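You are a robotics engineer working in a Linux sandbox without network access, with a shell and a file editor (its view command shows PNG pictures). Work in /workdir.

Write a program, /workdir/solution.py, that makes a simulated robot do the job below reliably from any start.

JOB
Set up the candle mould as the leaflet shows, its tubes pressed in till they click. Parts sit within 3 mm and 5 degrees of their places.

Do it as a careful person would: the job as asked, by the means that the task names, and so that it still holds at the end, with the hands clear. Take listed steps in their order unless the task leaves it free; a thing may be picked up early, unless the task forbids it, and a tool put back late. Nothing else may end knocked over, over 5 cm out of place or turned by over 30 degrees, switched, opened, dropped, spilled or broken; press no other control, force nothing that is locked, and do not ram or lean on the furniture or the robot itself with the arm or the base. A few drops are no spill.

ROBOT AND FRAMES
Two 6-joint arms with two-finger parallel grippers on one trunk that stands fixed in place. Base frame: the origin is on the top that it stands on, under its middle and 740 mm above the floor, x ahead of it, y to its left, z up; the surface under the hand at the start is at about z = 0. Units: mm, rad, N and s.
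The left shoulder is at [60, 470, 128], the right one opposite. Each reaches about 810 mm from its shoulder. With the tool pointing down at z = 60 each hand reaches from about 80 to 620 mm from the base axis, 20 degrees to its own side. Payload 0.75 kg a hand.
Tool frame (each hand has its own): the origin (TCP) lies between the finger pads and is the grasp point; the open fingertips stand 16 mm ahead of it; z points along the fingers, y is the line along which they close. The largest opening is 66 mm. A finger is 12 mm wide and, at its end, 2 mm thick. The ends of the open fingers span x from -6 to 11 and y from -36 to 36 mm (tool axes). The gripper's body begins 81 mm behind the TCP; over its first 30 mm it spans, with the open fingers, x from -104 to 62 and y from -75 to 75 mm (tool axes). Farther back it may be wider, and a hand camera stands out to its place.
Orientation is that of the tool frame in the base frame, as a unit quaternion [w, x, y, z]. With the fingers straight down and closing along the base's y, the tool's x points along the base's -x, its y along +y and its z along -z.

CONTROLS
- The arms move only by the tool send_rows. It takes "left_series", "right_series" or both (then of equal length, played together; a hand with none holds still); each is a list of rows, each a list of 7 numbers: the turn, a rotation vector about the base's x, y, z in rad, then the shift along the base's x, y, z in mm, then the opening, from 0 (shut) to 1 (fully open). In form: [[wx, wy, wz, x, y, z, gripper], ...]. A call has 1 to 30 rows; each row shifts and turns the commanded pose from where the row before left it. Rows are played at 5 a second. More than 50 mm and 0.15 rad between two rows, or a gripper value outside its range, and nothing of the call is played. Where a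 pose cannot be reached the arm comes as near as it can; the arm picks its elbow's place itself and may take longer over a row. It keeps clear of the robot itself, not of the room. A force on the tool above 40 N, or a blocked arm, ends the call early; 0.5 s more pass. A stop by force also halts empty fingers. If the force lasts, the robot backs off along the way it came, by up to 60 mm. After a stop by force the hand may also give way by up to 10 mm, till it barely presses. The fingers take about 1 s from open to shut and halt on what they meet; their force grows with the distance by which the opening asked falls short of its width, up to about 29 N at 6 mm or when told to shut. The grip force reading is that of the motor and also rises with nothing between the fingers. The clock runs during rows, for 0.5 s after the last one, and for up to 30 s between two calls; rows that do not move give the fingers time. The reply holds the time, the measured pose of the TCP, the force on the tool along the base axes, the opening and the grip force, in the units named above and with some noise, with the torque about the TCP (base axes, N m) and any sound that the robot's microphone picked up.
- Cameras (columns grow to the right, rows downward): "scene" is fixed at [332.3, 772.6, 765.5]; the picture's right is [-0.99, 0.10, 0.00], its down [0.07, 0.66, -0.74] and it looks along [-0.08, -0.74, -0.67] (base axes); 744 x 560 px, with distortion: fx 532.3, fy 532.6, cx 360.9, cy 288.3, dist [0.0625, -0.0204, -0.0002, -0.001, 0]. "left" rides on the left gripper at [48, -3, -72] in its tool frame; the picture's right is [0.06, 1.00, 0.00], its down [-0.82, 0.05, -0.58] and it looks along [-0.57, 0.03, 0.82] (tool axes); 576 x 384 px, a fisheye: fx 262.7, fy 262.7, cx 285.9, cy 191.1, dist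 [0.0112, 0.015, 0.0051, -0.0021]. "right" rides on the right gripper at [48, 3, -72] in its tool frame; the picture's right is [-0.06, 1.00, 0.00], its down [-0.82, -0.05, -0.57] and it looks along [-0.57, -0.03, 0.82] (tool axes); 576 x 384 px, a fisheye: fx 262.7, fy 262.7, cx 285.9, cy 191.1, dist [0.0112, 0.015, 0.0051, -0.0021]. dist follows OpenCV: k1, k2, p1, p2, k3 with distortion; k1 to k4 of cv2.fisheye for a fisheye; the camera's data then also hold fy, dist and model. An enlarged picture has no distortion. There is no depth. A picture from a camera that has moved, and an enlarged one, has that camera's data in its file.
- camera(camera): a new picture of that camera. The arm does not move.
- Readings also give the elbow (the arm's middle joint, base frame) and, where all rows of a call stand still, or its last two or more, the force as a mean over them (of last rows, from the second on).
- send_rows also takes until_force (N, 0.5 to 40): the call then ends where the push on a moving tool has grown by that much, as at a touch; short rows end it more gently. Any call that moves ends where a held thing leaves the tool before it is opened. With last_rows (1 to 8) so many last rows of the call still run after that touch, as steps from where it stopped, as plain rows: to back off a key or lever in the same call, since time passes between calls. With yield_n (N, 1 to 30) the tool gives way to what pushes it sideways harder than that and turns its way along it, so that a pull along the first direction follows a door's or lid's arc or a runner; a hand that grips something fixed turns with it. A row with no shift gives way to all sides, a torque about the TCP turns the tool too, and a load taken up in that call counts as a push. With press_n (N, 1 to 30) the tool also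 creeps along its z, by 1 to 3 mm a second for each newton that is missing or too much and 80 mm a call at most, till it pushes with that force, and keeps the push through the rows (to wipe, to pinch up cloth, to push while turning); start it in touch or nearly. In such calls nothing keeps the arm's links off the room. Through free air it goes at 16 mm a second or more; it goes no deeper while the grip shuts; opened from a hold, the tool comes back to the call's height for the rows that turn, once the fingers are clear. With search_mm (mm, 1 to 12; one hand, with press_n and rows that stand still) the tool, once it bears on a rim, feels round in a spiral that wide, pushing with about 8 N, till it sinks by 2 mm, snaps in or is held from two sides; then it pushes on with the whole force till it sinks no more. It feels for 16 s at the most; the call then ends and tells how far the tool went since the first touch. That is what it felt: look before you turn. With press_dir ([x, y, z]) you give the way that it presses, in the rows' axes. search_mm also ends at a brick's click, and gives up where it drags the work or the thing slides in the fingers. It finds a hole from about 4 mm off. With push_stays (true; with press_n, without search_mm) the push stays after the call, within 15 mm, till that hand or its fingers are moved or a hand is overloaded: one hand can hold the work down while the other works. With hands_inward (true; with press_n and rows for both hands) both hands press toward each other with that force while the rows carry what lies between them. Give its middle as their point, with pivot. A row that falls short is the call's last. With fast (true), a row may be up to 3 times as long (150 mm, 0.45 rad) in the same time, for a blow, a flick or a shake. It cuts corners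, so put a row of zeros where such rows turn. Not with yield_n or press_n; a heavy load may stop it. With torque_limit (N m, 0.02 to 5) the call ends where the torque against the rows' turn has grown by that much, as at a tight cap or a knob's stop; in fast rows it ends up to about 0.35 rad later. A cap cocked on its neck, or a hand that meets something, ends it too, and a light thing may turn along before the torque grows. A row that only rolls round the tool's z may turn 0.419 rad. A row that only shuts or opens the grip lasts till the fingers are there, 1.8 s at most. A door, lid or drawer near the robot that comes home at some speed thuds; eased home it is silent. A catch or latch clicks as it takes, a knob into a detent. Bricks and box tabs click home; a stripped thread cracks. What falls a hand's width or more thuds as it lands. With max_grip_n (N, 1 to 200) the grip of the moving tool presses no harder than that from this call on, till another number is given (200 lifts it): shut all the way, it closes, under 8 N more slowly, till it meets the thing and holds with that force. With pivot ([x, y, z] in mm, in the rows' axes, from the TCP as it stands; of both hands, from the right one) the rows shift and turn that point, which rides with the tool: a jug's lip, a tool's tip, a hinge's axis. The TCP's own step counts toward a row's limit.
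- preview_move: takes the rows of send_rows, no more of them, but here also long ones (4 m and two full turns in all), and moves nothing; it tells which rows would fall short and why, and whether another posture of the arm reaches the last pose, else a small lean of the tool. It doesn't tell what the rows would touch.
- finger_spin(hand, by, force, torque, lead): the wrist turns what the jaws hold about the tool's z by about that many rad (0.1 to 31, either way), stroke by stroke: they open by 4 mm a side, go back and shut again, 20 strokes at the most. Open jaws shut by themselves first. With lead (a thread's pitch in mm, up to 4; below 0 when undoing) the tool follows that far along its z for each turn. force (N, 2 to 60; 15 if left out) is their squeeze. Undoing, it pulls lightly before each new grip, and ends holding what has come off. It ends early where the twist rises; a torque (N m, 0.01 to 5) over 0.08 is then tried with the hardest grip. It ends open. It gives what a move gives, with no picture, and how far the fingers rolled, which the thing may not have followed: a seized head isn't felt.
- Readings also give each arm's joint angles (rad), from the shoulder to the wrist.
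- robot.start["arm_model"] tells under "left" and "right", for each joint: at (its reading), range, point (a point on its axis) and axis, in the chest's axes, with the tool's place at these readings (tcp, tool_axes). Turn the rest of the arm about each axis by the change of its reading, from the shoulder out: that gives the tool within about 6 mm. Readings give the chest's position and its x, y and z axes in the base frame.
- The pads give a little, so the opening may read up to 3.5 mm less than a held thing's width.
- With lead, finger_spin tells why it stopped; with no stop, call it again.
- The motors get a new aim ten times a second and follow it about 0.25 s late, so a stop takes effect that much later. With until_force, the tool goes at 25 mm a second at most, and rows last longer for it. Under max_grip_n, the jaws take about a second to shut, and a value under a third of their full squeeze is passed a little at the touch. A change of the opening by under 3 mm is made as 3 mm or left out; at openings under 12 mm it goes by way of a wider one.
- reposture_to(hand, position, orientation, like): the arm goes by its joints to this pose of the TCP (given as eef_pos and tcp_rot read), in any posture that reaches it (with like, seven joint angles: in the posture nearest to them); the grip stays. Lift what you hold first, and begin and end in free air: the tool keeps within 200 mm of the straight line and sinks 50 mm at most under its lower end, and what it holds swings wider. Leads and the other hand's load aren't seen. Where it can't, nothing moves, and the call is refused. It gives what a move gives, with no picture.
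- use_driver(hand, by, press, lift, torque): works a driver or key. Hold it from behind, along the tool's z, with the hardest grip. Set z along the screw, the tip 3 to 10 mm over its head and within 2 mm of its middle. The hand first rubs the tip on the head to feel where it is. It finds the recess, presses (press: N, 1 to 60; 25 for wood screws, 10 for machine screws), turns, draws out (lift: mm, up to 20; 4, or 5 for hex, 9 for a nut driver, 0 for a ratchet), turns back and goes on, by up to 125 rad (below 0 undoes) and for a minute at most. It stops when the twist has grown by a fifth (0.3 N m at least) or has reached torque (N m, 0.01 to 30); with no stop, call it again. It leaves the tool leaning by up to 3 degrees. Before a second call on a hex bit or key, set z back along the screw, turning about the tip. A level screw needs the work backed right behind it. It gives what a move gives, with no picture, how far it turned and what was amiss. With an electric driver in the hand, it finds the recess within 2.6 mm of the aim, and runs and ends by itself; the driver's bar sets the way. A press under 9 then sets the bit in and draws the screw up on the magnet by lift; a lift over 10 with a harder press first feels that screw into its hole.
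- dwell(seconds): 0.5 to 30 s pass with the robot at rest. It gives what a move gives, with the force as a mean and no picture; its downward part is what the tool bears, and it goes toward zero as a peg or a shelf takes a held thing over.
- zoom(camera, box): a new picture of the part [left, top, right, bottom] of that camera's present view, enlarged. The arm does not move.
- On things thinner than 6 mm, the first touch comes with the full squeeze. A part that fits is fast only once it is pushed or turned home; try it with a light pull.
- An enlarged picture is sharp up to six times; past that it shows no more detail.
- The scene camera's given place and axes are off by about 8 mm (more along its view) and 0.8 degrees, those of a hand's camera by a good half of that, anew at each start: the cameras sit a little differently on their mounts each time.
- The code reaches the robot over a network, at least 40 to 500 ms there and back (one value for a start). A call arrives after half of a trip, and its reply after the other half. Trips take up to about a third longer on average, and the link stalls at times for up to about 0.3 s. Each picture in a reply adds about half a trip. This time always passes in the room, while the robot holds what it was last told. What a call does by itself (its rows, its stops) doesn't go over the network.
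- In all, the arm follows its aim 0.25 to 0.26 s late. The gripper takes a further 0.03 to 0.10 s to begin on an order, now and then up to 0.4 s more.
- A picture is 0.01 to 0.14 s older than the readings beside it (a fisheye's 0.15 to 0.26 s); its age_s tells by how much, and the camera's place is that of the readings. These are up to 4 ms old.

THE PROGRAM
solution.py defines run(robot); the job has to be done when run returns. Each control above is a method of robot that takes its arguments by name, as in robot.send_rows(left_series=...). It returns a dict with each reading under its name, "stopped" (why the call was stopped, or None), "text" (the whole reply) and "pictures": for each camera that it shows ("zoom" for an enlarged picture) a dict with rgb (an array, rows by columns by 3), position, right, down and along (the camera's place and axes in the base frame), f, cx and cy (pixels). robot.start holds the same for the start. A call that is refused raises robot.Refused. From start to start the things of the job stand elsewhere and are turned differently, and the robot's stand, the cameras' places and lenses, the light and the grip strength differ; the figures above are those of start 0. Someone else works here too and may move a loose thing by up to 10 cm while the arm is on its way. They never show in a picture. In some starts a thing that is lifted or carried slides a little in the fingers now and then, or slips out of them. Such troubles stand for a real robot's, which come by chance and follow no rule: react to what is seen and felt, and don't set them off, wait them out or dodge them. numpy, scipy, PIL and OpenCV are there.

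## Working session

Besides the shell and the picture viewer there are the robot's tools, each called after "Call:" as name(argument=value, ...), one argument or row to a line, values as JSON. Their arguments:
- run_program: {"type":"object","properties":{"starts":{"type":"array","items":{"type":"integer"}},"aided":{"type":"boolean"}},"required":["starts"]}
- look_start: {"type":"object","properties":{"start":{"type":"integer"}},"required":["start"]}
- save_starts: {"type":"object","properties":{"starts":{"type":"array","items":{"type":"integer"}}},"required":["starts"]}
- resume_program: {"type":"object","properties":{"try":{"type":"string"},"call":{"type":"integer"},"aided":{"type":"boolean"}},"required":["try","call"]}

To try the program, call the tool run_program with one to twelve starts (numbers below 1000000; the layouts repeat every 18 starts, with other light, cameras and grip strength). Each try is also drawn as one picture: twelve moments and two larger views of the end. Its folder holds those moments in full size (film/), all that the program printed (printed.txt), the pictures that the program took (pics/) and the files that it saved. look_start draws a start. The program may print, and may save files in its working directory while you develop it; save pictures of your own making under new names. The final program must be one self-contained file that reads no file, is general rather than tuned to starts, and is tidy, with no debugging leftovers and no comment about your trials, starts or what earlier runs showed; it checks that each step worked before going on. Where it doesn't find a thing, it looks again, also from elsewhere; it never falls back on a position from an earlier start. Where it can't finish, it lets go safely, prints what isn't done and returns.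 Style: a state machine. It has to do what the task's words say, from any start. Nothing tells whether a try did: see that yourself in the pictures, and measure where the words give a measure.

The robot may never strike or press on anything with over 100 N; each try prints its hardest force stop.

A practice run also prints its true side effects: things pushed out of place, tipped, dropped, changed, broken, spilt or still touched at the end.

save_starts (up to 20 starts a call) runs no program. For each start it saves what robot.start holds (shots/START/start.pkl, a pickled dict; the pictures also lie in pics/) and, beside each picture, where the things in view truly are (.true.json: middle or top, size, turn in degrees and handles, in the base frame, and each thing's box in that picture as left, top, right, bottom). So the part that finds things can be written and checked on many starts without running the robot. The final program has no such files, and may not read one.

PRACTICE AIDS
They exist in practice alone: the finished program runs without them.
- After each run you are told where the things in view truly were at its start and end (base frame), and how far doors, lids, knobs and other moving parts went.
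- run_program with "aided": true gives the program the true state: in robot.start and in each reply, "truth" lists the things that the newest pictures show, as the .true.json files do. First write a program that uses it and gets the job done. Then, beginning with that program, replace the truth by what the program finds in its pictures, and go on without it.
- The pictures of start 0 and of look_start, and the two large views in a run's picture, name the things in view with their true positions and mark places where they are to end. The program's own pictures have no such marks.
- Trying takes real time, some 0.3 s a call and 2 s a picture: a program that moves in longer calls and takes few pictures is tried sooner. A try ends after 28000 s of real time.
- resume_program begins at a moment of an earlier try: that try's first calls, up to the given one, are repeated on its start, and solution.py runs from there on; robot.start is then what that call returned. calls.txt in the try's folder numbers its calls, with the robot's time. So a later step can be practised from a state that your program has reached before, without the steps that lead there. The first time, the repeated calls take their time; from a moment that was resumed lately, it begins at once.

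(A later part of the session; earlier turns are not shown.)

```bash
cd /workdir; cat src/e_arm.py
```

```text
# ------------------------------------------------------------------ the arms

UPPER_ARM, FOREARM, HAND = np.array([59.55, 0, 300.0]), 300.0, 199.7
# The wrist always bends the same way and the elbow stays bent, so no path meets a singular posture.
JOINT_LOW = np.array([-2.4, -1.4, 0.5, -2.95, 0.3, -2.95])
JOINT_HIGH = np.array([2.4, 1.15, 2.9, 2.95, 2.05, 2.95])
FULL_GAP = 66.0
DROOP = np.array([2.5, 2.2, 2.5, 4, 6, 60]) * 1e-3            # rad that a joint gives for each N m
STICTION = np.array([4.5, 2, 6.8, 6, 3.5, 6.5]) * 1e-3      # rad that it trails its aim unloaded
STICTION_LOAD = np.array([0, 1.5, 0.87, 0, 0, 0]) * 1e-3    # and for each N m on it


class Arm:
    """Kinematics of one arm. Joint angles q are true ones: the motors' readings plus offsets."""

    def __init__(self, name, start):
        self.name, self.side = name, 1 if name == "left" else -1
        self.shoulder = np.add(start["chest position"], start["arm_model"][name]["point"][1])
        self.offset = np.zeros(6)
        self.lens = start["pictures"][name]
        self.read(start)
        self.given_mount = inv(self.reading) @ camera_pose(self.lens)
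        self.mount = self.given_mount
        self.grip = min(self.gap / FULL_GAP, 1.0)
        self.holding = self.in_hand = None
        self.lag_error = np.zeros((6, 2))
        self.lag_doubt = np.tile(np.diag([3e-3, 1.5e-3]) ** 2, (6, 1, 1))
        self.guess_aim(self.motors + self.lag(self.q, 0))

    def read(self, reply):
        w, x, y, z = reply[f"{self.name}_tcp_rot"]
        self.reading = pose(reply[f"{self.name}_eef_pos"], Rotation.from_quat([x, y, z, w]).as_matrix())
        self.motors = np.array(reply[f"{self.name}_joint angles"])[[0, 1, 3, 4, 5, 6]]
        self.motors[[0, 3, 5]] *= -self.side
        self.motors = self.motors_at(self.reading)
        self.gap = reply[f"{self.name}_opening"]

    def motors_at(self, reading):
        """The motors' angles, more finely than they are reported, where the pose tells them."""
        fine = self.solve(reading, limited=False)
        return fine if np.abs(fine - self.motors).max() < 0.03 else self.motors

    @property
    def q(self):
        return self.motors + self.offset

    @property
    def tool(self):
        return self.chain(self.q)[0]

    @property
    def carried(self):
        """The pose of the part that it holds, or held last."""
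        return self.tool @ self.in_hand

    @property
    def load(self):
        return self.holding and (self.holding.kind, self.in_hand)

    def chain(self, q):
        """The tool's pose, the elbow, the wrist and the joints' axes."""
        q = np.moveaxis(np.asarray(q, float), -1, 0)
        waist = spin(2, q[0])
        fore = waist @ spin(1, q[1] + q[2])
        elbow = self.shoulder + waist @ spin(1, q[1]) @ UPPER_ARM
        wrist = elbow + FOREARM * fore[..., 2]
        rolled = fore @ spin(2, q[3])
        turn = rolled @ spin(1, q[4]) @ spin(2, q[5])
        axes = (waist[..., 2], waist[..., 1], waist[..., 1], fore[..., 2], rolled[..., 1], turn[..., 2])
        return pose(wrist + HAND * turn[..., 2], turn), elbow, wrist, np.stack(axes, -2)

    def solve(self, T, limited=True):
        """Joint angles for tool poses; NaN where there are none."""
        x, y, z = np.moveaxis(T[..., :3, 3] - HAND * T[..., :3, 2] - self.shoulder, -1, 0)
        upper, crook = np.linalg.norm(UPPER_ARM), np.arctan2(UPPER_ARM[0], UPPER_ARM[2])
        cos = (x * x + y * y + z * z - upper ** 2 - FOREARM ** 2) / (2 * upper * FOREARM)
        bend = np.arccos(np.where(np.abs(cos) < 1, cos, np.nan))
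        lean = np.arctan2(np.hypot(x, y), z) - np.arctan2(FOREARM * np.sin(bend), upper + FOREARM * cos)
        waist = np.arctan2(y, x)
        M = np.swapaxes(spin(2, waist) @ spin(1, lean + bend), -1, -2) @ T[..., :3, :3]
        q = np.stack([waist, lean - crook, bend + crook, np.arctan2(M[..., 1, 2], M[..., 0, 2]),
                      np.arccos(np.clip(M[..., 2, 2], -1, 1)), np.arctan2(M[..., 2, 1], -M[..., 2, 0])], -1)
        if limited:
            q = np.where(((q >= JOINT_LOW) & (q <= JOINT_HIGH)).all(-1, keepdims=True), q, np.nan)
        return q

    def torques(self, q, force, point, last=5):
        """N m about each joint, from a force (N) at a point of the link after joint `last`."""
        _, elbow, wrist, axes = self.chain(q)
        pivots = np.array([self.shoulder, self.shoulder, elbow, wrist, wrist, wrist])
        return (np.cross(point - pivots, force) * axes).sum(1) / 1000 * (np.arange(6) <= last)

    def lag(self, q, way):
        """How far the aim must lie from q for each joint to stop there when it comes that way."""
        tool, elbow, wrist, _ = self.chain(q)
        weights = ((7.8, 0.3 * self.shoulder + 0.7 * elbow, 1), (7.4, 0.45 * elbow + 0.55 * wrist, 2),
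                   (8.8, apply(tool, (-10, 0, -115)), 5))
        load = sum(self.torques(q, -Z * weight, point, last) for weight, point, last in weights)
        middle = self.lag_error[:, 0] - DROOP * load
        return middle + way * (STICTION + STICTION_LOAD * np.abs(load) + self.lag_error[:, 1])

    def learn_lag(self, aim, way, travel):
        """Improve the lag from where a free move ended (a small Kalman filter for each joint)."""
        miss = aim - self.motors - self.lag(self.q, way)
        if self.unsure:
            self.aim, self.unsure = self.aim - miss * np.abs(way), self.unsure - 1
            return
        for j in np.flatnonzero(way):
            doubt = self.lag_doubt[j] + np.diag([0.6e-3 + 3e-3 * min(travel, 1), 0.3e-3]) ** 2
            seen = np.array([1, way[j]])
            gain = doubt @ seen / (seen @ doubt @ seen + 0.8e-3 ** 2)
            self.lag_error[j] += gain * np.clip(miss[j], -0.02, 0.02)
            self.lag_doubt[j] = doubt - np.outer(gain, seen @ doubt)
        self.lag_error[:, 1] = np.clip(self.lag_error[:, 1], -0.7 * STICTION, 0.008)

    def guess_aim(self, aim):
        """The robot has set its own aim; the next two free moves tell where exactly."""
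        self.aim, self.unsure = aim.copy(), 2

    def balls(self, q, gap=None):
        """Centres and radii of balls that fill the gripper, then the wrist, forearm and upper arm."""
        tool, elbow, wrist, _ = self.chain(q)
        hand = hand_balls(self.gap if gap is None else gap)
        links = [apply(tool, [(-8, 0, -150)])[..., 0, :], wrist]
        links += [wrist + (elbow - wrist) * t for t in np.linspace(0.15, 1, 7)]
        links += [elbow + (self.shoulder - elbow) * t for t in np.linspace(0.17, 0.85, 5)]
        centres = np.concatenate([apply(tool, hand[:, :3]), np.stack(links, -2)], -2)
        return centres, np.r_[hand[:, 3], 42, 45, np.full(12, 38)]


def ball_gaps(centres, radii, other_centres, other_radii):
    apart = np.linalg.norm(centres[..., :, None, :] - other_centres[..., None, :, :], axis=-1)
    return (apart - radii[:, None] - other_radii).min((-1, -2))


class Stopped(Exception):
    """A move ended early."""


class Rig:
    """The robot's two arms and cameras."""
    STILL = 6e-4    # rad: a joint that is this near its goal is left alone

    def __init__(self, robot):
        self.robot = robot
        self.arms = [Arm(name, robot.start) for name in ("left", "right")]
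        self.clicked = 0    # how many tubes are home: each snaps as it goes home and pops if it comes loose

    def other(self, arm):
        return self.arms[arm is self.arms[0]]

    def call(self, control, **arguments):
        try:
            reply = getattr(self.robot, control)(**arguments)
        except self.robot.Refused as refusal:
            raise Stopped(f"the robot refuses: {refusal}") from refusal
        for line in reply["text"].splitlines():
            if line.startswith("heard"):
                self.clicked = np.clip(self.clicked + line.count("snap") - line.count("pop"), 0, len(SLOTS))
        return reply

    def play(self, arm, aims, grip=None):
        """Lead the motors' aim through these joint angles, one row for each where it can."""
        arm.grip = arm.grip if grip is None else grip
        steps = []
        for last, aim in zip([arm.aim, *aims], aims):
            turn = twist_between(arm.chain(last)[0], arm.chain(aim)[0])
            pieces = int(max(np.linalg.norm(turn[:3]) / 0.14, np.linalg.norm(turn[3:]) / 47)) + 1
            steps += list(np.linspace(last, aim, pieces + 1)[1:])
        for chunk in np.array_split(steps, -(-len(steps) // 30)):
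            poses = arm.chain(np.vstack([arm.aim, chunk]))[0]
            rows = [[*map(float, twist_between(a, b)), float(arm.grip)] for a, b in zip(poses, poses[1:])]
            reply = self.call("send_rows", **{f"{arm.name}_series": rows})
            arm.aim = chunk[-1]
            for each in self.arms:
                each.read(reply)
            if reply["stopped"]:
                arm.guess_aim(arm.motors)
                raise Stopped(reply["stopped"])

    def follow(self, arm, path, free=True):
        """Move through joint angles, a row apart, aiming ahead by each joint's stiction."""
        start = last = arm.q
        way, aims = np.zeros(6), []
        for q in path:
            moving = np.abs(q - last) > self.STILL
            way, last = np.where(moving, np.sign(q - last), way), np.where(moving, q, last)
            aims.append(q - arm.offset + arm.lag(q, way))
        self.play(arm, [*aims, aims[-1], aims[-1], path[-1] - arm.offset + arm.lag(path[-1], 0)])
        if free:
            arm.learn_lag(aims[-1], way, np.abs(path[-1] - start).max())

    def travel(self, arm, corners, speed=36.0):
        """Move along straight pieces in joint space, starting and ending gently."""
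        dense = np.vstack([np.linspace(a, b, 40, endpoint=False)
                           for a, b in zip([arm.q, *corners], corners)] + [corners[-1]])
        places = arm.chain(dense)[0][:, :3, 3]
        cost = np.maximum(np.linalg.norm(np.diff(places, axis=0), axis=1) / speed,
                          np.abs(np.diff(dense, axis=0)).max(1) / 0.11)
        clock = np.r_[0, np.cumsum(cost + 1e-9)]
        steps = np.arange(int(clock[-1]) + 3)
        pace = np.minimum(1, 0.4 * np.minimum(steps + 1, steps[::-1] + 0.7))
        times = np.cumsum(pace) / pace.sum() * clock[-1]
        self.follow(arm, np.array([np.interp(times, clock, joint) for joint in dense.T]).T)

    def line(self, arm, goal, speed=12.0, free=True):
        """Move the tool straight to a pose."""
        start = arm.tool
        move = twist_between(start, goal)
        count = int(max(np.linalg.norm(move[3:]) / speed, np.linalg.norm(move[:3]) / 0.06)) + 1
        path = arm.solve(np.array([twisted(start, move * (k + 1) / count) for k in range(count)]), False)
        if not np.abs(np.diff(np.vstack([arm.q, path]), axis=0)).max() < 0.6:
            raise Stopped("the arm cannot follow that line")
        self.follow(arm, path, free)

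    def settle(self, arm, goal, point, within, loose, tries=4):
        """Correct the pose till a point of the tool is where the goal puts it, less strictly along `loose`."""
        for _ in range(tries):
            off = apply(arm.tool, point) - apply(goal, point)
            off -= 0.65 * loose * (off @ loose)
            if np.linalg.norm(off) < within and np.linalg.norm(twist_between(arm.tool, goal)[:3]) < 0.6 * DEG:
                return
            self.line(arm, goal)

    def push(self, arm, goal, force, point, rows=6):
        """Aim so far beyond a pose that the soft joints press with about this force at the point."""
        q = arm.solve(goal, False)
        torque = arm.torques(q, force, point)
        aim = q - arm.offset + arm.lag(q, np.tanh(torque / 0.3)) + DROOP * torque
        self.play(arm, [*np.linspace(arm.aim, aim, rows + 1)[1:], aim, aim])

    def relax(self, arm):
        """Stop pressing: aim at where the arm is."""
        self.play(arm, np.linspace(arm.aim, arm.motors + arm.lag(arm.q, 0), 4)[1:])

    def set_gap(self, arm, gap):
        if abs(gap / FULL_GAP - arm.grip) > 0.01:
            self.play(arm, [arm.aim] * 3, grip=gap / FULL_GAP)

    def view(self, arm, around=None):
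        """The hand camera's whole picture, or an enlarged one that holds the points given."""
        if around is None:
            picture = self.call("camera", camera=arm.name)["pictures"][arm.name]
        else:
            uv = lens_project(arm.lens, apply(inv(arm.tool @ arm.mount), around))
            size = np.array(arm.lens["rgb"].shape[1::-1])
            low, high = np.clip(uv.min(0) - 6, 0, size - 40), np.clip(uv.max(0) + 6, 40, size)
            box = [*np.minimum(low, high - 40), *np.maximum(high, low + 40)]
            picture = self.call("zoom", camera=arm.name, box=[int(v) for v in box])["pictures"]["zoom"]
        view = View(picture)
        view.arm, view.gap, view.motors = arm, arm.gap, arm.motors_at(view.T @ inv(arm.given_mount))
        view.other_arm = self.other(arm).balls(self.other(arm).q)
        return place_view(view)


def place_view(view, correction=np.eye(4)):
    """Give a hand camera's view its pose, by the arm's present calibration."""
    view.tool = correction @ view.arm.chain(view.motors + view.arm.offset)[0]
    view.T = view.tool @ view.arm.mount
    view.fingers = (finger_shape(view.gap), view.tool)
    return view
```

```bash
cd /workdir; cat src/d_view.py src/f_room.py
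```

```text
# ------------------------------------------------------------------ pictures

def lens_project(lens, points):
    """Pixels of points that are given in the camera's axes."""
    x, y, z = np.moveaxis(np.asarray(points, float), -1, 0)
    if lens.get("model") == "fisheye":
        r = np.hypot(x, y) + 1e-9
        t = np.arctan2(r, z)
        scale = t * np.polyval(np.r_[lens["dist"][::-1], 1], t * t) / r
    else:
        scale = 1 / np.maximum(z, 1e-3)
        if "dist" in lens:
            r2 = np.minimum((x * x + y * y) * scale ** 2, 1.5)
            scale = scale * (1 + r2 * (lens["dist"][0] + r2 * lens["dist"][1]))
    return np.stack([lens["f"] * x * scale + lens["cx"],
                     lens.get("fy", lens["f"]) * y * scale + lens["cy"]], -1)


def lens_rays(lens, pixels):
    """Unit vectors, in a hand camera's axes, toward what the pixels show."""
    flat = (pixels - (lens["cx"], lens["cy"])) / lens["f"]
    if lens.get("model") != "fisheye":
        return unit(np.c_[flat, np.ones(len(flat))])
    t = np.linspace(0, 1.5, 60)
    t = np.interp(np.linalg.norm(flat, axis=1), t * np.polyval(np.r_[lens["dist"][::-1], 1], t * t), t)
    return np.c_[unit(flat) * np.sin(t)[:, None], np.cos(t)]


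def camera_pose(picture):
    u, _, v = np.linalg.svd(np.array([picture[k] for k in ("right", "down", "along")], float).T)
    return pose(picture["position"], u @ v)


def sample(image, pixels, border=0):
    pixels = np.asarray(pixels, np.float32)
    if not pixels.size:
        return np.zeros(pixels.shape[:-1] + image.shape[2:], image.dtype)
    grid = pixels if pixels.ndim == 3 else pixels.reshape(1, -1, 2)
    out = cv2.remap(image, grid, None, cv2.INTER_LINEAR, borderValue=border)
    return out.reshape(pixels.shape[:-1] + image.shape[2:])


class View:
    """A picture, the best guess at its camera's pose, and the edges in it."""
    BINS = 8

    def __init__(self, picture, T=None):
        self.lens, self.rgb = picture, np.ascontiguousarray(picture["rgb"])
        self.T = camera_pose(picture) if T is None else T
        self.lighten()

    def lighten(self):
        """Drop the large arrays that are worked out on demand."""
        self._tensor = self._chamfer = self.free = self.colours = None

    @property
    def eye(self):
        return self.T[:3, 3]

    def project(self, points):
        return lens_project(self.lens, apply(inv(self.T), points))

    def shows(self, points):
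        uv = self.project(points)
        inside = ((uv > 3) & (uv < np.array(self.rgb.shape[1::-1]) - 4)).all(-1)
        return inside & ((np.asarray(points) - self.eye) @ self.T[:3, 2] > 5)

    @property
    def tensor(self):
        """Colour gradients as (xx, xy, yy), in units of the weakest step that counts as an edge."""
        if self._tensor is None:
            image = np.sqrt(cv2.GaussianBlur(self.rgb.astype(np.float32), (0, 0), 1.0) + 12)
            grey = image.mean(2, keepdims=True)
            image = grey + 2.2 * cv2.GaussianBlur(image - grey, (0, 0), 0.7)
            gx, gy = (cv2.Sobel(image, -1, *d, ksize=3) / 8 for d in ((1, 0), (0, 1)))
            tensor = np.dstack([(a * b).sum(2) for a, b in ((gx, gx), (gx, gy), (gy, gy))])
            grain = np.median(tensor[..., 0] + tensor[..., 2])
            self._tensor = tensor / max(3.5 * grain, 0.045 ** 2)
        return self._tensor

    @property
    def chamfer(self):
        """For each direction, how far every pixel is from an edge that faces that way."""
        if self._chamfer is None:
            xx, xy, yy = np.moveaxis(self.tensor, 2, 0)
            facing = np.arctan2(2 * xy, xx - yy) / 2
            strength = 100 * np.sqrt(np.minimum(xx + yy, 9e4))
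            gx, gy = ((strength * f(facing)).astype(np.int16) for f in (np.cos, np.sin))
            edges = cv2.Canny(gx, gy, 110, 220, L2gradient=True) > 0
            maps = []
            for k in range(self.BINS):
                near = np.abs(wrap(2 * (facing - k * np.pi / self.BINS))) < 1.8 * np.pi / self.BINS
                maps.append(cv2.distanceTransform((~(edges & near)).astype(np.uint8), cv2.DIST_L2, 3))
            self._chamfer = np.array(maps)
        return self._chamfer

    def edges_across(self, pixels, normals, reach, keep=5):
        """The offsets and weights of the clearest edges on each pixel's normal."""
        offsets = np.arange(-reach - 1, reach + 2)
        along = normals[:, ::-1] * (1, -1)
        line = pixels[:, None] + offsets[:, None] * normals[:, None]
        tensor = sum(sample(self.tensor, line + k * along[:, None]) for k in (-1.5, 0, 1.5)) / 3

        def power(n):
            return (tensor * np.c_[n[:, 0] ** 2, 2 * n[:, 0] * n[:, 1], n[:, 1] ** 2][:, None]).sum(2)

        profile = np.sqrt(np.maximum(power(normals) - 2 * power(along), 0))
        a, b, c = profile[:, :-2], profile[:, 1:-1], profile[:, 2:]
        peak = np.where((b > a) & (b >= c) & (b > 0.7), b, 0)
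        where = offsets[1:-1] + np.clip((a - c) / np.minimum(2 * (a - 2 * b + c), -1e-6), -0.5, 0.5)
        best = np.argsort(-peak, 1)[:, :keep]
        peak, where = np.take_along_axis(peak, best, 1), np.take_along_axis(where, best, 1)
        return where, peak / (peak + 2.0)


# ------------------------------------------------------------------ fitting a shape to edges

@dataclass
class Fit:
    T: np.ndarray
    score: float = 0.0      # the share of the visible outline that lies on edges
    count: int = 0          # outline points in view
    merit: float = -np.inf
    cov: np.ndarray = None  # of the twist

    @property
    def evidence(self):
        """Grows with the edges that it explains, and shrinks with those that it claims in vain."""
        return self.count * max(self.merit - 0.2, -1)

    def good(self, score=0.6, count=40):
        return self.score >= score and self.count >= count


class Outline:
    """The visible edge points of a shape in one view, and how they move with its pose."""

    def __init__(self, view, shape, T, others=()):
        points, tangents = shape.outline(apply(inv(T), view.eye))
        keep = view.shows(apply(T, points))
        points, tangents = points[keep], tangents[keep] @ T[:3, :3].T
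        points = apply(T, points)
        for other, place in ((shape, T), *others):
            back = inv(place)
            keep = ~other.blocks(apply(back, points), apply(back, view.eye))
            points, tangents = points[keep], tangents[keep]
        keep = np.abs((unit(points - view.eye) * tangents).sum(1)) < 0.995
        self.view, self.points, tangents = view, points[keep], tangents[keep]
        self.pixels = view.project(self.points)
        self.normals = unit(view.project(self.points + 0.1 * tangents) - self.pixels)[:, ::-1] * (1, -1)
        arms = self.points - T[:3, 3]
        moves = [np.cross(axis, arms) for axis in (X, Y, Z)] + [X, Y, Z]
        steps = [1e-4] * 3 + [1e-2] * 3
        self.motion = np.stack([(view.project(self.points + move * h) - self.pixels) / h
                                for move, h in zip(moves, steps)], -1)
        self.across = np.einsum("ni,nik->nk", self.normals, self.motion)


def search_starts(outline, ways, wanted):
    """Try a grid over the ways that the pose may be off; give the best distinct matches."""
    pick = np.linspace(0, len(outline.pixels) - 1, min(len(outline.pixels), 160)).astype(int)
    motion = outline.motion[pick] @ ways.T
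    _, spread, axes = np.linalg.svd(motion.reshape(-1, len(ways)), full_matrices=False)
    spread = spread / np.sqrt(len(pick))
    step = 3.0
    while np.prod(2 * np.round(2.6 * spread / step) + 1) > 16000:
        step *= 1.12
    halves = np.round(2.6 * spread / step).astype(int)
    grid = np.stack(np.meshgrid(*[np.arange(-n, n + 1) for n in halves], indexing="ij"), -1)
    grid = grid.reshape(-1, len(spread))
    guesses = (grid * step / np.maximum(spread, 1e-6)) @ axes
    keep = (guesses ** 2).sum(1) < 3.3 ** 2
    grid, guesses = grid[keep], guesses[keep]
    chamfer = outline.view.chamfer
    uv = outline.pixels[pick] + (guesses @ motion.reshape(-1, len(ways)).T).reshape(len(guesses), -1, 2)
    uv = np.clip(uv + 0.5, 0, np.array(chamfer.shape[:0:-1]) - 1).astype(np.int32)
    facing = np.round(yaw_of(outline.normals[pick].T) / np.pi * View.BINS).astype(int) % View.BINS
    near = np.maximum(1 - chamfer[facing, uv[..., 1], uv[..., 0]] / (1.3 * step + 1), 0)
    merit = near.mean(1) - 0.004 * (guesses ** 2).sum(1)
    starts = []
    while len(starts) < wanted and merit.max() > 0.1:
        best = merit.argmax()
        starts.append(guesses[best])
        merit[np.abs(grid - grid[best]).max(1) <= 1] = 0
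    return starts, step


def rough_match(view, shape, T, others, blur=14.0):
    """How much nearer the outline lies to edges of its direction than to those across it."""
    outline = Outline(view, shape, T, others)
    u, v = (outline.pixels + 0.5).astype(int).T
    facing = np.round(yaw_of(outline.normals.T) / np.pi * View.BINS).astype(int)
    along, across = (np.exp(-view.chamfer[k % View.BINS, v, u] / blur) for k in (facing, facing + View.BINS // 2))
    return (along - 0.5 * across).sum() / (len(u) + 60)


def refine(views, shape, T0, ways, z, blur):
    """Pull the outline onto the edges. views: pairs of a view and what else stands in it."""
    for blur in (blur, max(1.6, blur / 2), 1.1, 0.9):
        T = twisted(T0, z @ ways)
        outlines = [Outline(view, shape, T, others) for view, others in views]
        outlines = [o for o in outlines if len(o.pixels)]
        if sum(len(o.pixels) for o in outlines) < 12:
            return Fit(T)
        found = [o.view.edges_across(o.pixels, o.normals, int(2.5 * blur + 3)) for o in outlines]
        where, weight = (np.vstack(part) for part in zip(*found))
        J = np.vstack([o.across for o in outlines]) @ ways.T
        step = np.zeros(len(ways))
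        for width in np.geomspace(blur, max(0.9, blur / 2), 5):
            off = where - (J @ step)[:, None]
            belief = weight * np.exp(-off ** 2 / (2 * width ** 2))
            share = belief / (belief.sum(1, keepdims=True) + 0.12)
            trust = 0.35 / width ** 2
            info = J.T @ (J * (trust * share.sum(1))[:, None]) + np.eye(len(ways))
            step += np.linalg.solve(info, trust * J.T @ (share * off).sum(1) - z - step)
        z = z + step
    off = np.abs(where - (J @ step)[:, None])
    hits = ((off < 1.5) & (weight > 0.3)).any(1)
    merit = (weight * np.exp(-off ** 2 / 3)).max(1).sum() / (len(hits) + 25) - 0.003 * z @ z
    return Fit(twisted(T0, z @ ways), hits.mean(), len(hits), merit, ways.T @ np.linalg.inv(info) @ ways)


def fit_shape(views, shape, T0, ways, tries=4):
    """The pose near T0 at which the shape's outline best matches the views."""
    outline = max((Outline(view, shape, T0, others) for view, others in views),
                  key=lambda o: len(o.pixels))
    if len(outline.pixels) < 12:
        return Fit(T0)
    starts, step = search_starts(outline, ways, tries)
    fits = [refine(views, shape, T0, ways, z, max(2.5, 0.9 * step)) for z in starts]
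    return max(fits, key=lambda fit: fit.merit, default=Fit(T0))


# ------------------------------------------------------------------ keeping clear

TALLEST, SAFE_HEIGHT = 265.0, 160.0     # of anything on the table, and of the loose parts
REARMOST = -250.0       # no part of an arm goes farther back than the robot itself stands
TABLE_TRUST = 8.0       # the fingers may come this much nearer to the table than to anything on it


class Room:
    """What stands on the table, and ways for an arm between it."""

    def __init__(self, rig):
        self.rig, self.things, self.table = rig, [], None
        self.fixed = [(MAST, np.eye(4))] + [(ARM_FOOT, pose(a.shoulder * (1, 1, 0))) for a in rig.arms]
        self.random = np.random.default_rng(0)

    def all(self, kind):
        return [thing for thing in self.things if thing.kind == kind]

    def one(self, kind):
        return next(iter(self.all(kind)), None)

    def scenery(self, *without):
        return [(thing.shape, thing.T) for thing in self.things if thing not in without]

    def overlaps(self, thing):
        """Would the thing stand inside another? Only pins stand in their block."""
        centre, radius = thing.shape.bounds()
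        points = apply(thing.T, np.vstack([centre, centre + 0.8 * (thing.shape.points[::5] - centre)]))
        others = [t for t in self.things if {t.kind, thing.kind} != {"pin", "pin block"}]
        return any(shape.distance(apply(inv(T), points)).min() < -1.5 or np.linalg.norm(
            apply(T, shape.bounds()[0]) - points[0]) < 15 for shape, T in self.fixed + [(t.shape, t.T) for t in others])

    def is_free(self, thing, T, margin=-3.0):
        """Is there room for a part at that pose, between the loose things or, with a margin, all things?"""
        balls = PART_BALLS[thing.kind]
        others = [(t.shape, t.T) for t in self.things if t is not thing and (
            margin > 0 or t.slot is None and t.kind in PART_BALLS)]
        return all(shape.room_for(apply(inv(place) @ T, balls[:, :3]), balls[:, 3]) > margin
                   for shape, place in self.fixed + others)

    def clearance(self, arm, q, gap=None, load=None, handled=None, gone=None, floor=0.0, other_arm=True):
        """The least room (mm) around the arm in each posture.

        load: a part's kind and pose in the hand. handled: a thing that the fingers may touch.
        gone: a thing that will have been taken away by then.
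        """
        q = np.asarray(q)
        out = np.full(q.shape[:-1], -np.inf)
        valid = ~np.isnan(q).any(-1)
        if not valid.any():
            return out
        centres, radii = arm.balls(q[valid], gap)
        links, link_radii = centres[:, -12:], radii[-12:]
        centres, radii = centres[:, :-5], radii[:-5]
        if load:
            balls = PART_BALLS[load[0]]
            carried = apply(arm.chain(q[valid])[0] @ load[1], balls[:, :3])
            centres, radii = np.concatenate([carried, centres], 1), np.r_[balls[:, 3], radii]
        bulky = radii > 12.5
        above = centres[..., 2] - radii - np.broadcast_to(floor, valid.shape)[valid][:, None]
        above += np.where(bulky, 0, np.clip(4 * above, 0, TABLE_TRUST))
        room = np.minimum(above.min(1), (links[..., 0] - link_radii).min(1) - REARMOST)
        for shape, T in self.fixed + self.scenery(arm.holding, handled, gone):
            room = np.minimum(room, shape.room_for(apply(inv(T), centres), radii))
        if handled:
            room = np.minimum(room, handled.shape.room_for(apply(inv(handled.T), centres[:, bulky]), radii[bulky]))
        bulky[-9:] = False
        room = np.minimum(room, 22 + ball_gaps(centres[:, bulky], radii[bulky], links[:, :7], link_radii[:7]))
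        room = np.minimum(room, ball_gaps(centres[:, :-7], radii[:-7], links[:, 7:], link_radii[7:]))
        if other_arm:
            other = self.rig.other(arm)
            room = np.minimum(room, ball_gaps(centres, radii, *other.balls(other.q)) - 20)
        out[valid] = room
        return out

    def route(self, arm, goal, margin, floor):
        """Corners of a clear way in joint space, or None. Near its ends it may be as tight as they are."""
        load, ends = arm.load, np.array([arm.q, goal])
        end_places = arm.chain(ends)[0][:, :3, 3]
        end_room = self.clearance(arm, ends, load=load)
        end_height = self.clearance(arm, ends, load=load, floor=floor)

        def clear(a, b):
            q = np.linspace(a, b, int(np.abs(b - a).max() / 0.035) + 3)
            apart = arm.chain(q)[0][:, None, :3, 3] - end_places
            need = np.minimum(margin, (end_room - 2 + 0.2 * np.linalg.norm(apart, axis=-1)).min(1))
            height = np.minimum(0, (end_height - 3 + 0.6 * np.linalg.norm(apart[..., :2], axis=-1)).min(1))
            return (self.clearance(arm, q, load=load, floor=floor + height - need) >= need).all()

        def raised(q):
            tool = arm.chain(q)[0]
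            inward = unit((arm.shoulder - tool[:3, 3]) * (1, 1, 0))
            lifts = [Z * up + inward * back for up in (40, 90, 150, 220) for back in (0, 40, 90)]
            found = arm.solve(shifted(tool, np.array(lifts)))
            return [q] + [p for p in found[~np.isnan(found).any(1)] if clear(q, p)]

        if clear(*ends):
            return [goal]
        starts, goals = raised(ends[0]), raised(goal)
        ways = [[a, b] for a in starts for b in goals]
        for _ in range(80):
            a, b = (side[self.random.integers(len(side))] for side in (starts, goals))
            via = (a + b) / 2 + self.random.normal((0, -0.4, 0, 0, 0, 0), (0.3, 0.3, 0.3, 0.6, 0.4, 0.6))
            ways.append([a, np.clip(via, JOINT_LOW, JOINT_HIGH), b])
        weights = np.array([3, 3, 2, 1, 1, 0.5])
        ways.sort(key=lambda way: np.linalg.norm(np.diff([ends[0], *way, goal], axis=0) * weights, axis=1).sum())
        for way in ways:
            if all(clear(a, b) for a, b in zip(way, way[1:])):
                return [*way, goal]
        return None

    def go(self, arm, goal, floor=None):
        """Travel above the height of loose things where that can be done: they may have been moved."""
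        floor = floor or (SAFE_HEIGHT if self.things else TALLEST)
        for margin, level in ((25, floor), (12, floor), (15, floor - 60), (8, floor - 110)):
            corners = self.route(arm, goal, margin, level)
            if corners:
                return self.rig.travel(arm, corners)
        raise Stopped("there is no clear way")

    def viewpoints(self, arm, eye, target, floor=0.0):
        """Postures that put the hand's camera at the eye, looking at the target."""
        camera = pose(eye, turn_onto(-Z, np.subtract(target, eye)) @ spin(0, np.pi))
        q = arm.solve(camera @ pose(turn=spin(2, np.arange(0, 360, 10) * DEG)) @ inv(arm.mount))
        return q[self.clearance(arm, q, floor=floor, other_arm=False) > 10]
```

```bash
cd /workdir; cat src/g_find.py src/h_calib.py
```

```text
# ------------------------------------------------------------------ finding things by their colours

# Logarithms of red / green, blue / green and green, less those of the table: middle and spread.
COLOURS = {"table": ((0, 0, -0.05), (0.045, 0.04, 0.45)),
           "grey": ((0.23, 0, -0.15), (0.075, 0.045, 0.6)),
           "brown": ((0.6, -0.37, -0.5), (0.11, 0.16, 0.3)),
           "pale": ((0.41, -0.28, 0.03), (0.055, 0.06, 0.25)),
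           "blue": ((-0.08, 0.22, -0.65), (0.14, 0.08, 0.45)),
           "red": ((1.15, -0.11, -0.92), (0.22, 0.09, 0.4)),
           "black": ((0.2, 0, -1.8), (0.15, 0.1, 0.3))}
TABLE_TOP = np.array([(x, y, 0.0) for x in range(-40, 461, 10) for y in range(-520, 521, 10)])

# Things on the table as patches: colour, weight, height, middle (along, across) and size (along, across).
PATTERNS = {
    "base": (("brown", 1, 18, 0, 0, 204, 80),),
    "tube": (("grey", 1.6, 14, 0, 0, 118, 22), ("grey", -1.2, 14, 0, 0, 146, 50)),
    "pan": (("blue", 1.3, 14, 0, 0, 188, 52),),
    "bar": (("brown", 1.6, 14, 0, 0, 178, 14), ("brown", -1.2, 14, 0, 0, 202, 38)),
    "pin": (("red", 0.8, 7, 65, 0, 14, 11), ("grey", 0.7, 7, -12, 0, 120, 5),
            ("grey", -0.7, 7, -12, 0, 120, 23)),
    "tube block": (("pale", 1.5, 18, 0, 0, 178, 48), ("pale", -0.8, 18, 0, 0, 210, 80)),
    "pin block": (("pale", 1.5, 48, 0, 0, 168, 48), ("pale", -0.8, 48, 0, 0, 200, 80)),
    "leaflet": (("grey", 0.25, 18, 0, -87, 410, 12), ("grey", 0.25, 100, 0, -45, 410, 12),
                ("grey", 0.25, 230, 0, 21, 410, 12), ("table", 0.25, 0, 0, -115, 420, 20))}
# Points of each thing that show its colour from all sides.
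MARKS = {kind: (colour, np.array(list(itertools.product(*axes)), float)) for kind, colour, *axes in (
    ("tube", "grey", [0], [0], range(8, 113, 8)), ("pan", "blue", range(-84, 85, 14), (-21, 21), [6]),
    ("bar", "brown", (-82, -72, -45, -30, -15, 15, 30, 45, 72, 82), [0], [9]), ("pin", "red", [0], [0], (137, 141)),
    ("tube block", "pale", (-82, -30, 30, 82), (-16, 16), [20]), ("pin block", "pale", (-76, -30, 30, 76), (-16, 16), [46]),
    ("leaflet", "grey", range(-200, 201, 40), [-90], [13]))}


def pixel_rays(view):
    """The direction of every other pixel, in the base's axes."""
    v, u = np.mgrid[0:view.rgb.shape[0]:2, 0:view.rgb.shape[1]:2] + 0.5
    return (lens_rays(view.lens, np.c_[u.ravel(), v.ravel()]) @ view.T[:3, :3].T).reshape(u.shape + (3,))


def hidden_by(shape, T, eye, rays):
    centre, radius = shape.bounds()
    centre = apply(T, centre) - eye
    near = rays @ centre > (np.sqrt(centre @ centre - radius ** 2) if centre @ centre > radius ** 2 else -np.inf)
    near[near] = shape.blocks(apply(inv(T), eye + 2000 * rays[near]), apply(inv(T), eye))
    return near


def free_pixels(view):
    """Every other pixel of a hand camera's view: 1 where the robot is not in the way."""
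    if view.free is None:
        rays = pixel_rays(view)
        hidden = hidden_by(*view.fingers, view.eye, rays) | (rays @ view.T[:3, 2] < 0.45)
        for centre, radius in zip(*view.other_arm):
            centre = centre - view.eye
            hidden |= rays @ centre > np.sqrt(max(centre @ centre - radius ** 2, 0))
        view.free = 1 - cv2.dilate(hidden.astype(np.uint8), np.ones((5, 5), np.uint8))
    return view.free


def in_sight(view, points, free=None):
    ahead = (points - view.eye) @ view.T[:3, 2] > 10
    return ahead & (sample(free_pixels(view) if free is None else free, view.project(points) / 2 - 0.25) > 0)


def colour_logs(view):
    logs = np.log(cv2.GaussianBlur(view.rgb.astype(np.float32), (0, 0), 0.8) + 8)
    return logs @ np.array([[1, 0, 0], [-1, -1, 1], [0, 1, 0]], np.float32)


def colour_shares(view):
    """For each colour, how likely it is at every pixel."""
    if view.colours is None:
        logs = colour_logs(view)
        table = sample(logs, view.project(TABLE_TOP[in_sight(view, TABLE_TOP)]))
        logs = logs - np.median(table[table[:, 0] <= np.percentile(table[:, 0], 60)], 0)
        odds = np.array([np.exp(-0.5 * (((logs - middle) / spread) ** 2).sum(2)) / np.prod(spread) ** 0.5
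                         for middle, spread in COLOURS.values()], np.float32)
        view.colours = dict(zip(COLOURS, odds / (odds.sum(0) + 0.02)))
    return view.colours


class Chart:
    """The colours of some views, laid onto level planes over the table."""
    CELL = 3.5

    def __init__(self, views, middle=(270, 0), reach=630):
        self.views, self.planes = views, {}
        self.free = [free_pixels(view).copy() for view in views]
        self.rays = [pixel_rays(view) for view in views]
        steps = np.arange(-reach, reach + 1, self.CELL)
        self.cells = np.array(middle[:2]) + np.stack(np.meshgrid(steps, steps), -1)
        self.allowed = np.ones(self.cells.shape[:2], bool)
        self.sights = {}

    def leave_out(self, scenery):
        """Don't count the pixels that show these things."""
        for view, free, rays in zip(self.views, self.free, self.rays):
            for shape, T in scenery:
                free[hidden_by(shape, T, view.eye, rays)] = 0
        if scenery:
            self.planes, self.sights = {}, {}

    def plane(self, colour, z):
        if z not in self.sights:
            points = np.dstack([self.cells, np.full(self.cells.shape[:2], z)])
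            self.sights[z] = [(view.project(points).astype(np.float32),
                               (np.maximum(unit(view.eye - points)[..., 2], 0) ** 4).astype(np.float32))
                              for view in self.views]
        if (colour, z) not in self.planes:
            total, weights = 0, 1e-4
            for view, free, (pixels, steep) in zip(self.views, self.free, self.sights[z]):
                weight = steep * sample(free, pixels / 2 - 0.25)
                total, weights = total + weight * sample(colour_shares(view)[colour], pixels), weights + weight
            self.planes[colour, z] = total / weights
        return self.planes[colour, z]

    def table_outline(self):
        table = cv2.erode((self.plane("table", 0) > 0.6).astype(np.uint8), np.ones((7, 7), np.uint8))
        _, labels, stats, _ = cv2.connectedComponentsWithStats(table)
        points = self.cells[(stats[labels, cv2.CC_STAT_AREA] > 1500) & (table > 0)]
        return ConvexHull(points).equations

    def peaks(self, score, count, least, apart):
        """The best cells of a score, as (score, row, column)."""
        score, found = np.float32(score * self.allowed), []
        while len(found) < count and score.max() > least:
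            i, j = np.unravel_index(score.argmax(), score.shape)
            found.append((score[i, j], i, j))
            cv2.circle(score, (int(j), int(i)), int(apart / self.CELL), 0, -1)
        return found

    def matches(self, kind, count, least=0.45):
        """The likeliest places of a pattern, as (score, pose on the table)."""
        size = len(self.cells)
        side = int(1.42 * size) | 1
        best, yaws = np.zeros((size, size), np.float32), np.zeros((size, size))
        lopsided = any(patch[3] or patch[4] for patch in PATTERNS[kind])
        for degrees in range(0, 360 if lopsided else 180, 3 if kind in ("pin", "tube") else 6):
            level = cv2.getRotationMatrix2D(((size - 1) / 2, (size - 1) / 2), degrees, 1)
            level[:, 2] += (side - size) / 2
            score = 0
            for colour, weight, z, along, across, *patch in PATTERNS[kind]:
                offset = np.array([[0, 0, along], [0, 0, across]]) / self.CELL
                turned = cv2.warpAffine(self.plane(colour, z), level - offset, (side, side))
                score = score + weight * cv2.blur(turned, tuple(int(p / self.CELL) | 1 for p in patch))
            score = cv2.warpAffine(score, level, (size, size), flags=cv2.INTER_LINEAR | cv2.WARP_INVERSE_MAP)
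            best, yaws = np.maximum(best, score), np.where(score > best, degrees * DEG, yaws)
        return [(s, flat_pose(*self.cells[i, j], yaws[i, j])) for s, i, j in self.peaks(best, count, least, 24)]

    def posts(self, colour, heights, radius, count, least=0.35):
        """The likeliest places of a round upright thing, as (score, pose on the table)."""
        inner, outer = (int(k * radius / self.CELL) | 1 for k in (1.4, 4))
        layers = [self.plane(colour, z) for z in heights]
        score = np.min([1.2 * cv2.blur(a, (inner, inner)) - 0.8 * cv2.blur(a, (outer, outer))
                        for a in layers], 0)
        return [(s, flat_pose(*self.cells[i, j], 0)) for s, i, j in self.peaks(score, count, least, 30)]


def agreement(views, thing, scenery=(), colour=None):
    """How much of the thing has its own colour, or another, in the views that show its place."""
    colour, points, shares = colour or MARKS[thing.kind][0], apply(thing.T, MARKS[thing.kind][1]), []
    for view in views:
        seen = in_sight(view, points) & (unit(view.eye - points)[:, 2] > 0.5)
        for shape, T in scenery:
            seen[seen] = ~shape.blocks(apply(inv(T), points[seen]), apply(inv(T), view.eye))
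        if seen.mean() > 0.5:
            shares.append(sample(colour_shares(view)[colour], view.project(points[seen])).mean())
    return np.mean(shares) if shares else 0.0


def table_ways(T, middle, shift, turn, height=1.0):
    return np.vstack([slides(X * shift, Y * shift, Z * height), turns(T, middle, Z * turn * DEG)])


def guesses(chart, kind, count):
    """Poses that a thing of this kind may have, the likeliest first."""
    if kind == "pin":
        yield from (shifted(T, Z * PIN_IN_BLOCK) for _, T in chart.posts("red", (141, 148), 7.8, count + 2))
    found = [(score, T @ RESTS[kind][0]) for score, T in chart.matches(kind, 3 * count + 1)]
    if kind == "tube":
        found += chart.posts("grey", (14, 48, 100), 13, count)
    yield from (T for _, T in sorted(found, key=lambda guess: -guess[0]))


def sharpened(views, thing, scenery):
    """The thing's pose by its edges in the view that shows it best."""
    points = apply(thing.T, thing.shape.points[::4])
    view = max(views, key=lambda v: in_sight(v, points).mean() ** 2 * unit(v.eye - thing.middle)[2]
               / np.linalg.norm(v.eye - thing.middle))
    ways = table_ways(thing.T, thing.middle, *((20, 3, 2) if thing.kind == "leaflet" else (3.5, 3, 1)))
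    fit = fit_shape([(view, [view.fingers, *scenery])], thing.shape, thing.T, ways, 3)
    return fit.T if fit.good(0.65, 25) else thing.T


def find_things(chart, room, wanted):
    """Add to the room what the chart shows of the things wanted (kind: how many)."""
    if room.table is not None:
        chart.allowed = (chart.cells @ room.table[:, :2].T + room.table[:, 2]).max(-1) < -10
    chart.leave_out(room.fixed + room.scenery())
    for kind, count in wanted.items():
        found = []
        for T in guesses(chart, kind, count) if count > 0 else ():
            thing = Thing(kind, T)
            if not room.overlaps(thing) and agreement(chart.views, thing, room.scenery()) > 0.5:
                if kind != "tube":
                    thing.T = sharpened(chart.views, thing, room.scenery())
                found.append(thing)
                room.things.append(thing)
            if len(found) == count:
                break
        chart.leave_out([(thing.shape, thing.T) for thing in found])


# ------------------------------------------------------------------ calibration

def camera_ways(view, T, angle, shift):
    """The ways in which a thing seems off because the camera's pose is."""
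    return np.vstack([turns(T, view.eye, *np.eye(3) * angle * DEG), slides(*np.eye(3) * shift)])


class Calibration:
    """The joints' offsets, the cameras' mounts and the things' places that best explain what was seen."""
    OFFSETS = np.array([1.0, 0.6, 1.0, 2.5, 2.5, 2.5]) * DEG
    TIP = pose((0, 0, 10))

    def __init__(self, arms):
        self.arms, self.base, self.sightings, self.bearings = arms, None, [], []
        self.mounts = {arm: (arm.given_mount, np.r_[np.full(3, 0.45 * DEG), 5, 5, 5]) for arm in arms}

    def count(self, arm):
        return sum(view.arm is arm for view, *_ in self.sightings)

    def knows_mount(self, arm):
        return self.mounts[arm][0] is not arm.given_mount

    def see_fingers(self, view):
        """Learn where the camera sits from the fingers in its picture."""
        view.T = view.tool @ view.arm.given_mount
        fit = fit_shape([(view, ())], view.fingers[0], view.tool, camera_ways(view, view.tool, 0.5, 5))
        if fit.good(0.85):
            view.arm.mount = inv(fit.T) @ view.T
            self.mounts[view.arm] = view.arm.mount, np.r_[np.full(3, 0.45 * DEG), 0.4, 0.4, 0.7]
        return fit.good(0.85)

    def see_base(self, view, scenery=()):
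        """The base is large and rigid enough to tell the camera's whole pose."""
        doubt = ((2.8, 10), (1.8, 7), (1.3, 5), (1.0, 4))[min(self.count(view.arm), 3)]
        fit = Fit(self.base.T)
        for _ in range(3):
            fit = max(fit, fit_shape([(view, [view.fingers, *scenery])], self.base.shape, fit.T,
                                     camera_ways(view, fit.T, *doubt), 6), key=lambda f: f.merit)
            if fit.good(0.87):
                break
        if fit.good(0.75, 200):
            slack = np.vstack([turns(fit.T, view.eye, *np.eye(3) * 0.08 * DEG),
                               turns(fit.T, fit.T[:3, 3], X * 0.5 * DEG, Y * 0.5 * DEG, Z * 0.15 * DEG),
                               slides(*0.3 * np.eye(3), 0.007 * (fit.T[:3, 3] - view.eye))])
            whiten = np.linalg.inv(np.linalg.cholesky(2 * fit.cov + slack.T @ slack))
            self.sightings.append((view, view.T, fit.T, whiten))
            view.lighten()
            self.solve()
        return fit

    def see_landmarks(self, views, room):
        """Other things tell the directions in which the cameras saw them."""
        for view, thing in itertools.product(views, room.things):
            if thing.kind in ("tube", "leaflet") or unit(view.eye - thing.middle)[2] < 0.5:
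                continue
            if in_sight(view, apply(thing.T, thing.shape.points[::4])).mean() > 0.8:
                ways = np.vstack([turns(thing.T, view.eye, *view.T[:3, :2].T * 0.6 * DEG),
                                  turns(thing.T, thing.middle, Z * DEG)])
                fit = fit_shape([(view, [view.fingers, *room.scenery(thing)])], thing.shape, thing.T, ways, 2)
                if fit.good(0.7):
                    self.bearings.append((view, thing, unit(apply(inv(view.T), Thing(thing.kind, fit.T).middle))))
        self.solve()

    def unpack(self, x):
        found = {}
        for arm, own in zip(self.arms, x[:24].reshape(2, 12)):
            mount, play = self.mounts[arm]
            found[arm] = own[:6] * self.OFFSETS, twisted(self.TIP, own[6:] * play) @ inv(self.TIP) @ mount
        return found

    def solve(self):
        things = list(dict.fromkeys([self.base] + [thing for _, thing, _ in self.bearings]))
        views = list(dict.fromkeys(seen[0] for seen in self.sightings + self.bearings))
        middles = {thing: thing.middle for thing in things}

        def moves(x):
            return dict(zip(things, np.c_[x[25:].reshape(-1, 2), np.zeros(len(things))]))

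        def misses(x):
            found, shifts = self.unpack(x), moves(x)
            back = {v: inv(v.arm.chain(v.motors + found[v.arm][0])[0] @ found[v.arm][1]) for v in views}
            base = twisted(self.base.T, np.r_[Z * x[24], shifts[self.base]])
            errors = [whiten @ twist_between(seen, camera @ back[view] @ base)
                      for view, camera, seen, whiten in self.sightings]
            errors += [(unit(apply(back[view], middles[thing] + shifts[thing])) - seen) / (0.12 * DEG)
                       for view, thing, seen in self.bearings]
            return np.concatenate([x[:24], x[24:] / 1e3] + [e / (1 + e @ e / 10) ** 0.3 for e in errors])

        x = least_squares(misses, np.zeros(25 + 2 * len(things)), method="lm", xtol=1e-4, ftol=1e-4).x
        for arm, (offset, mount) in self.unpack(x).items():
            arm.offset, arm.mount = offset, mount
        for thing, shift in moves(x).items():
            thing.T = twisted(thing.T, np.r_[Z * x[24] * (thing is self.base), shift])
```

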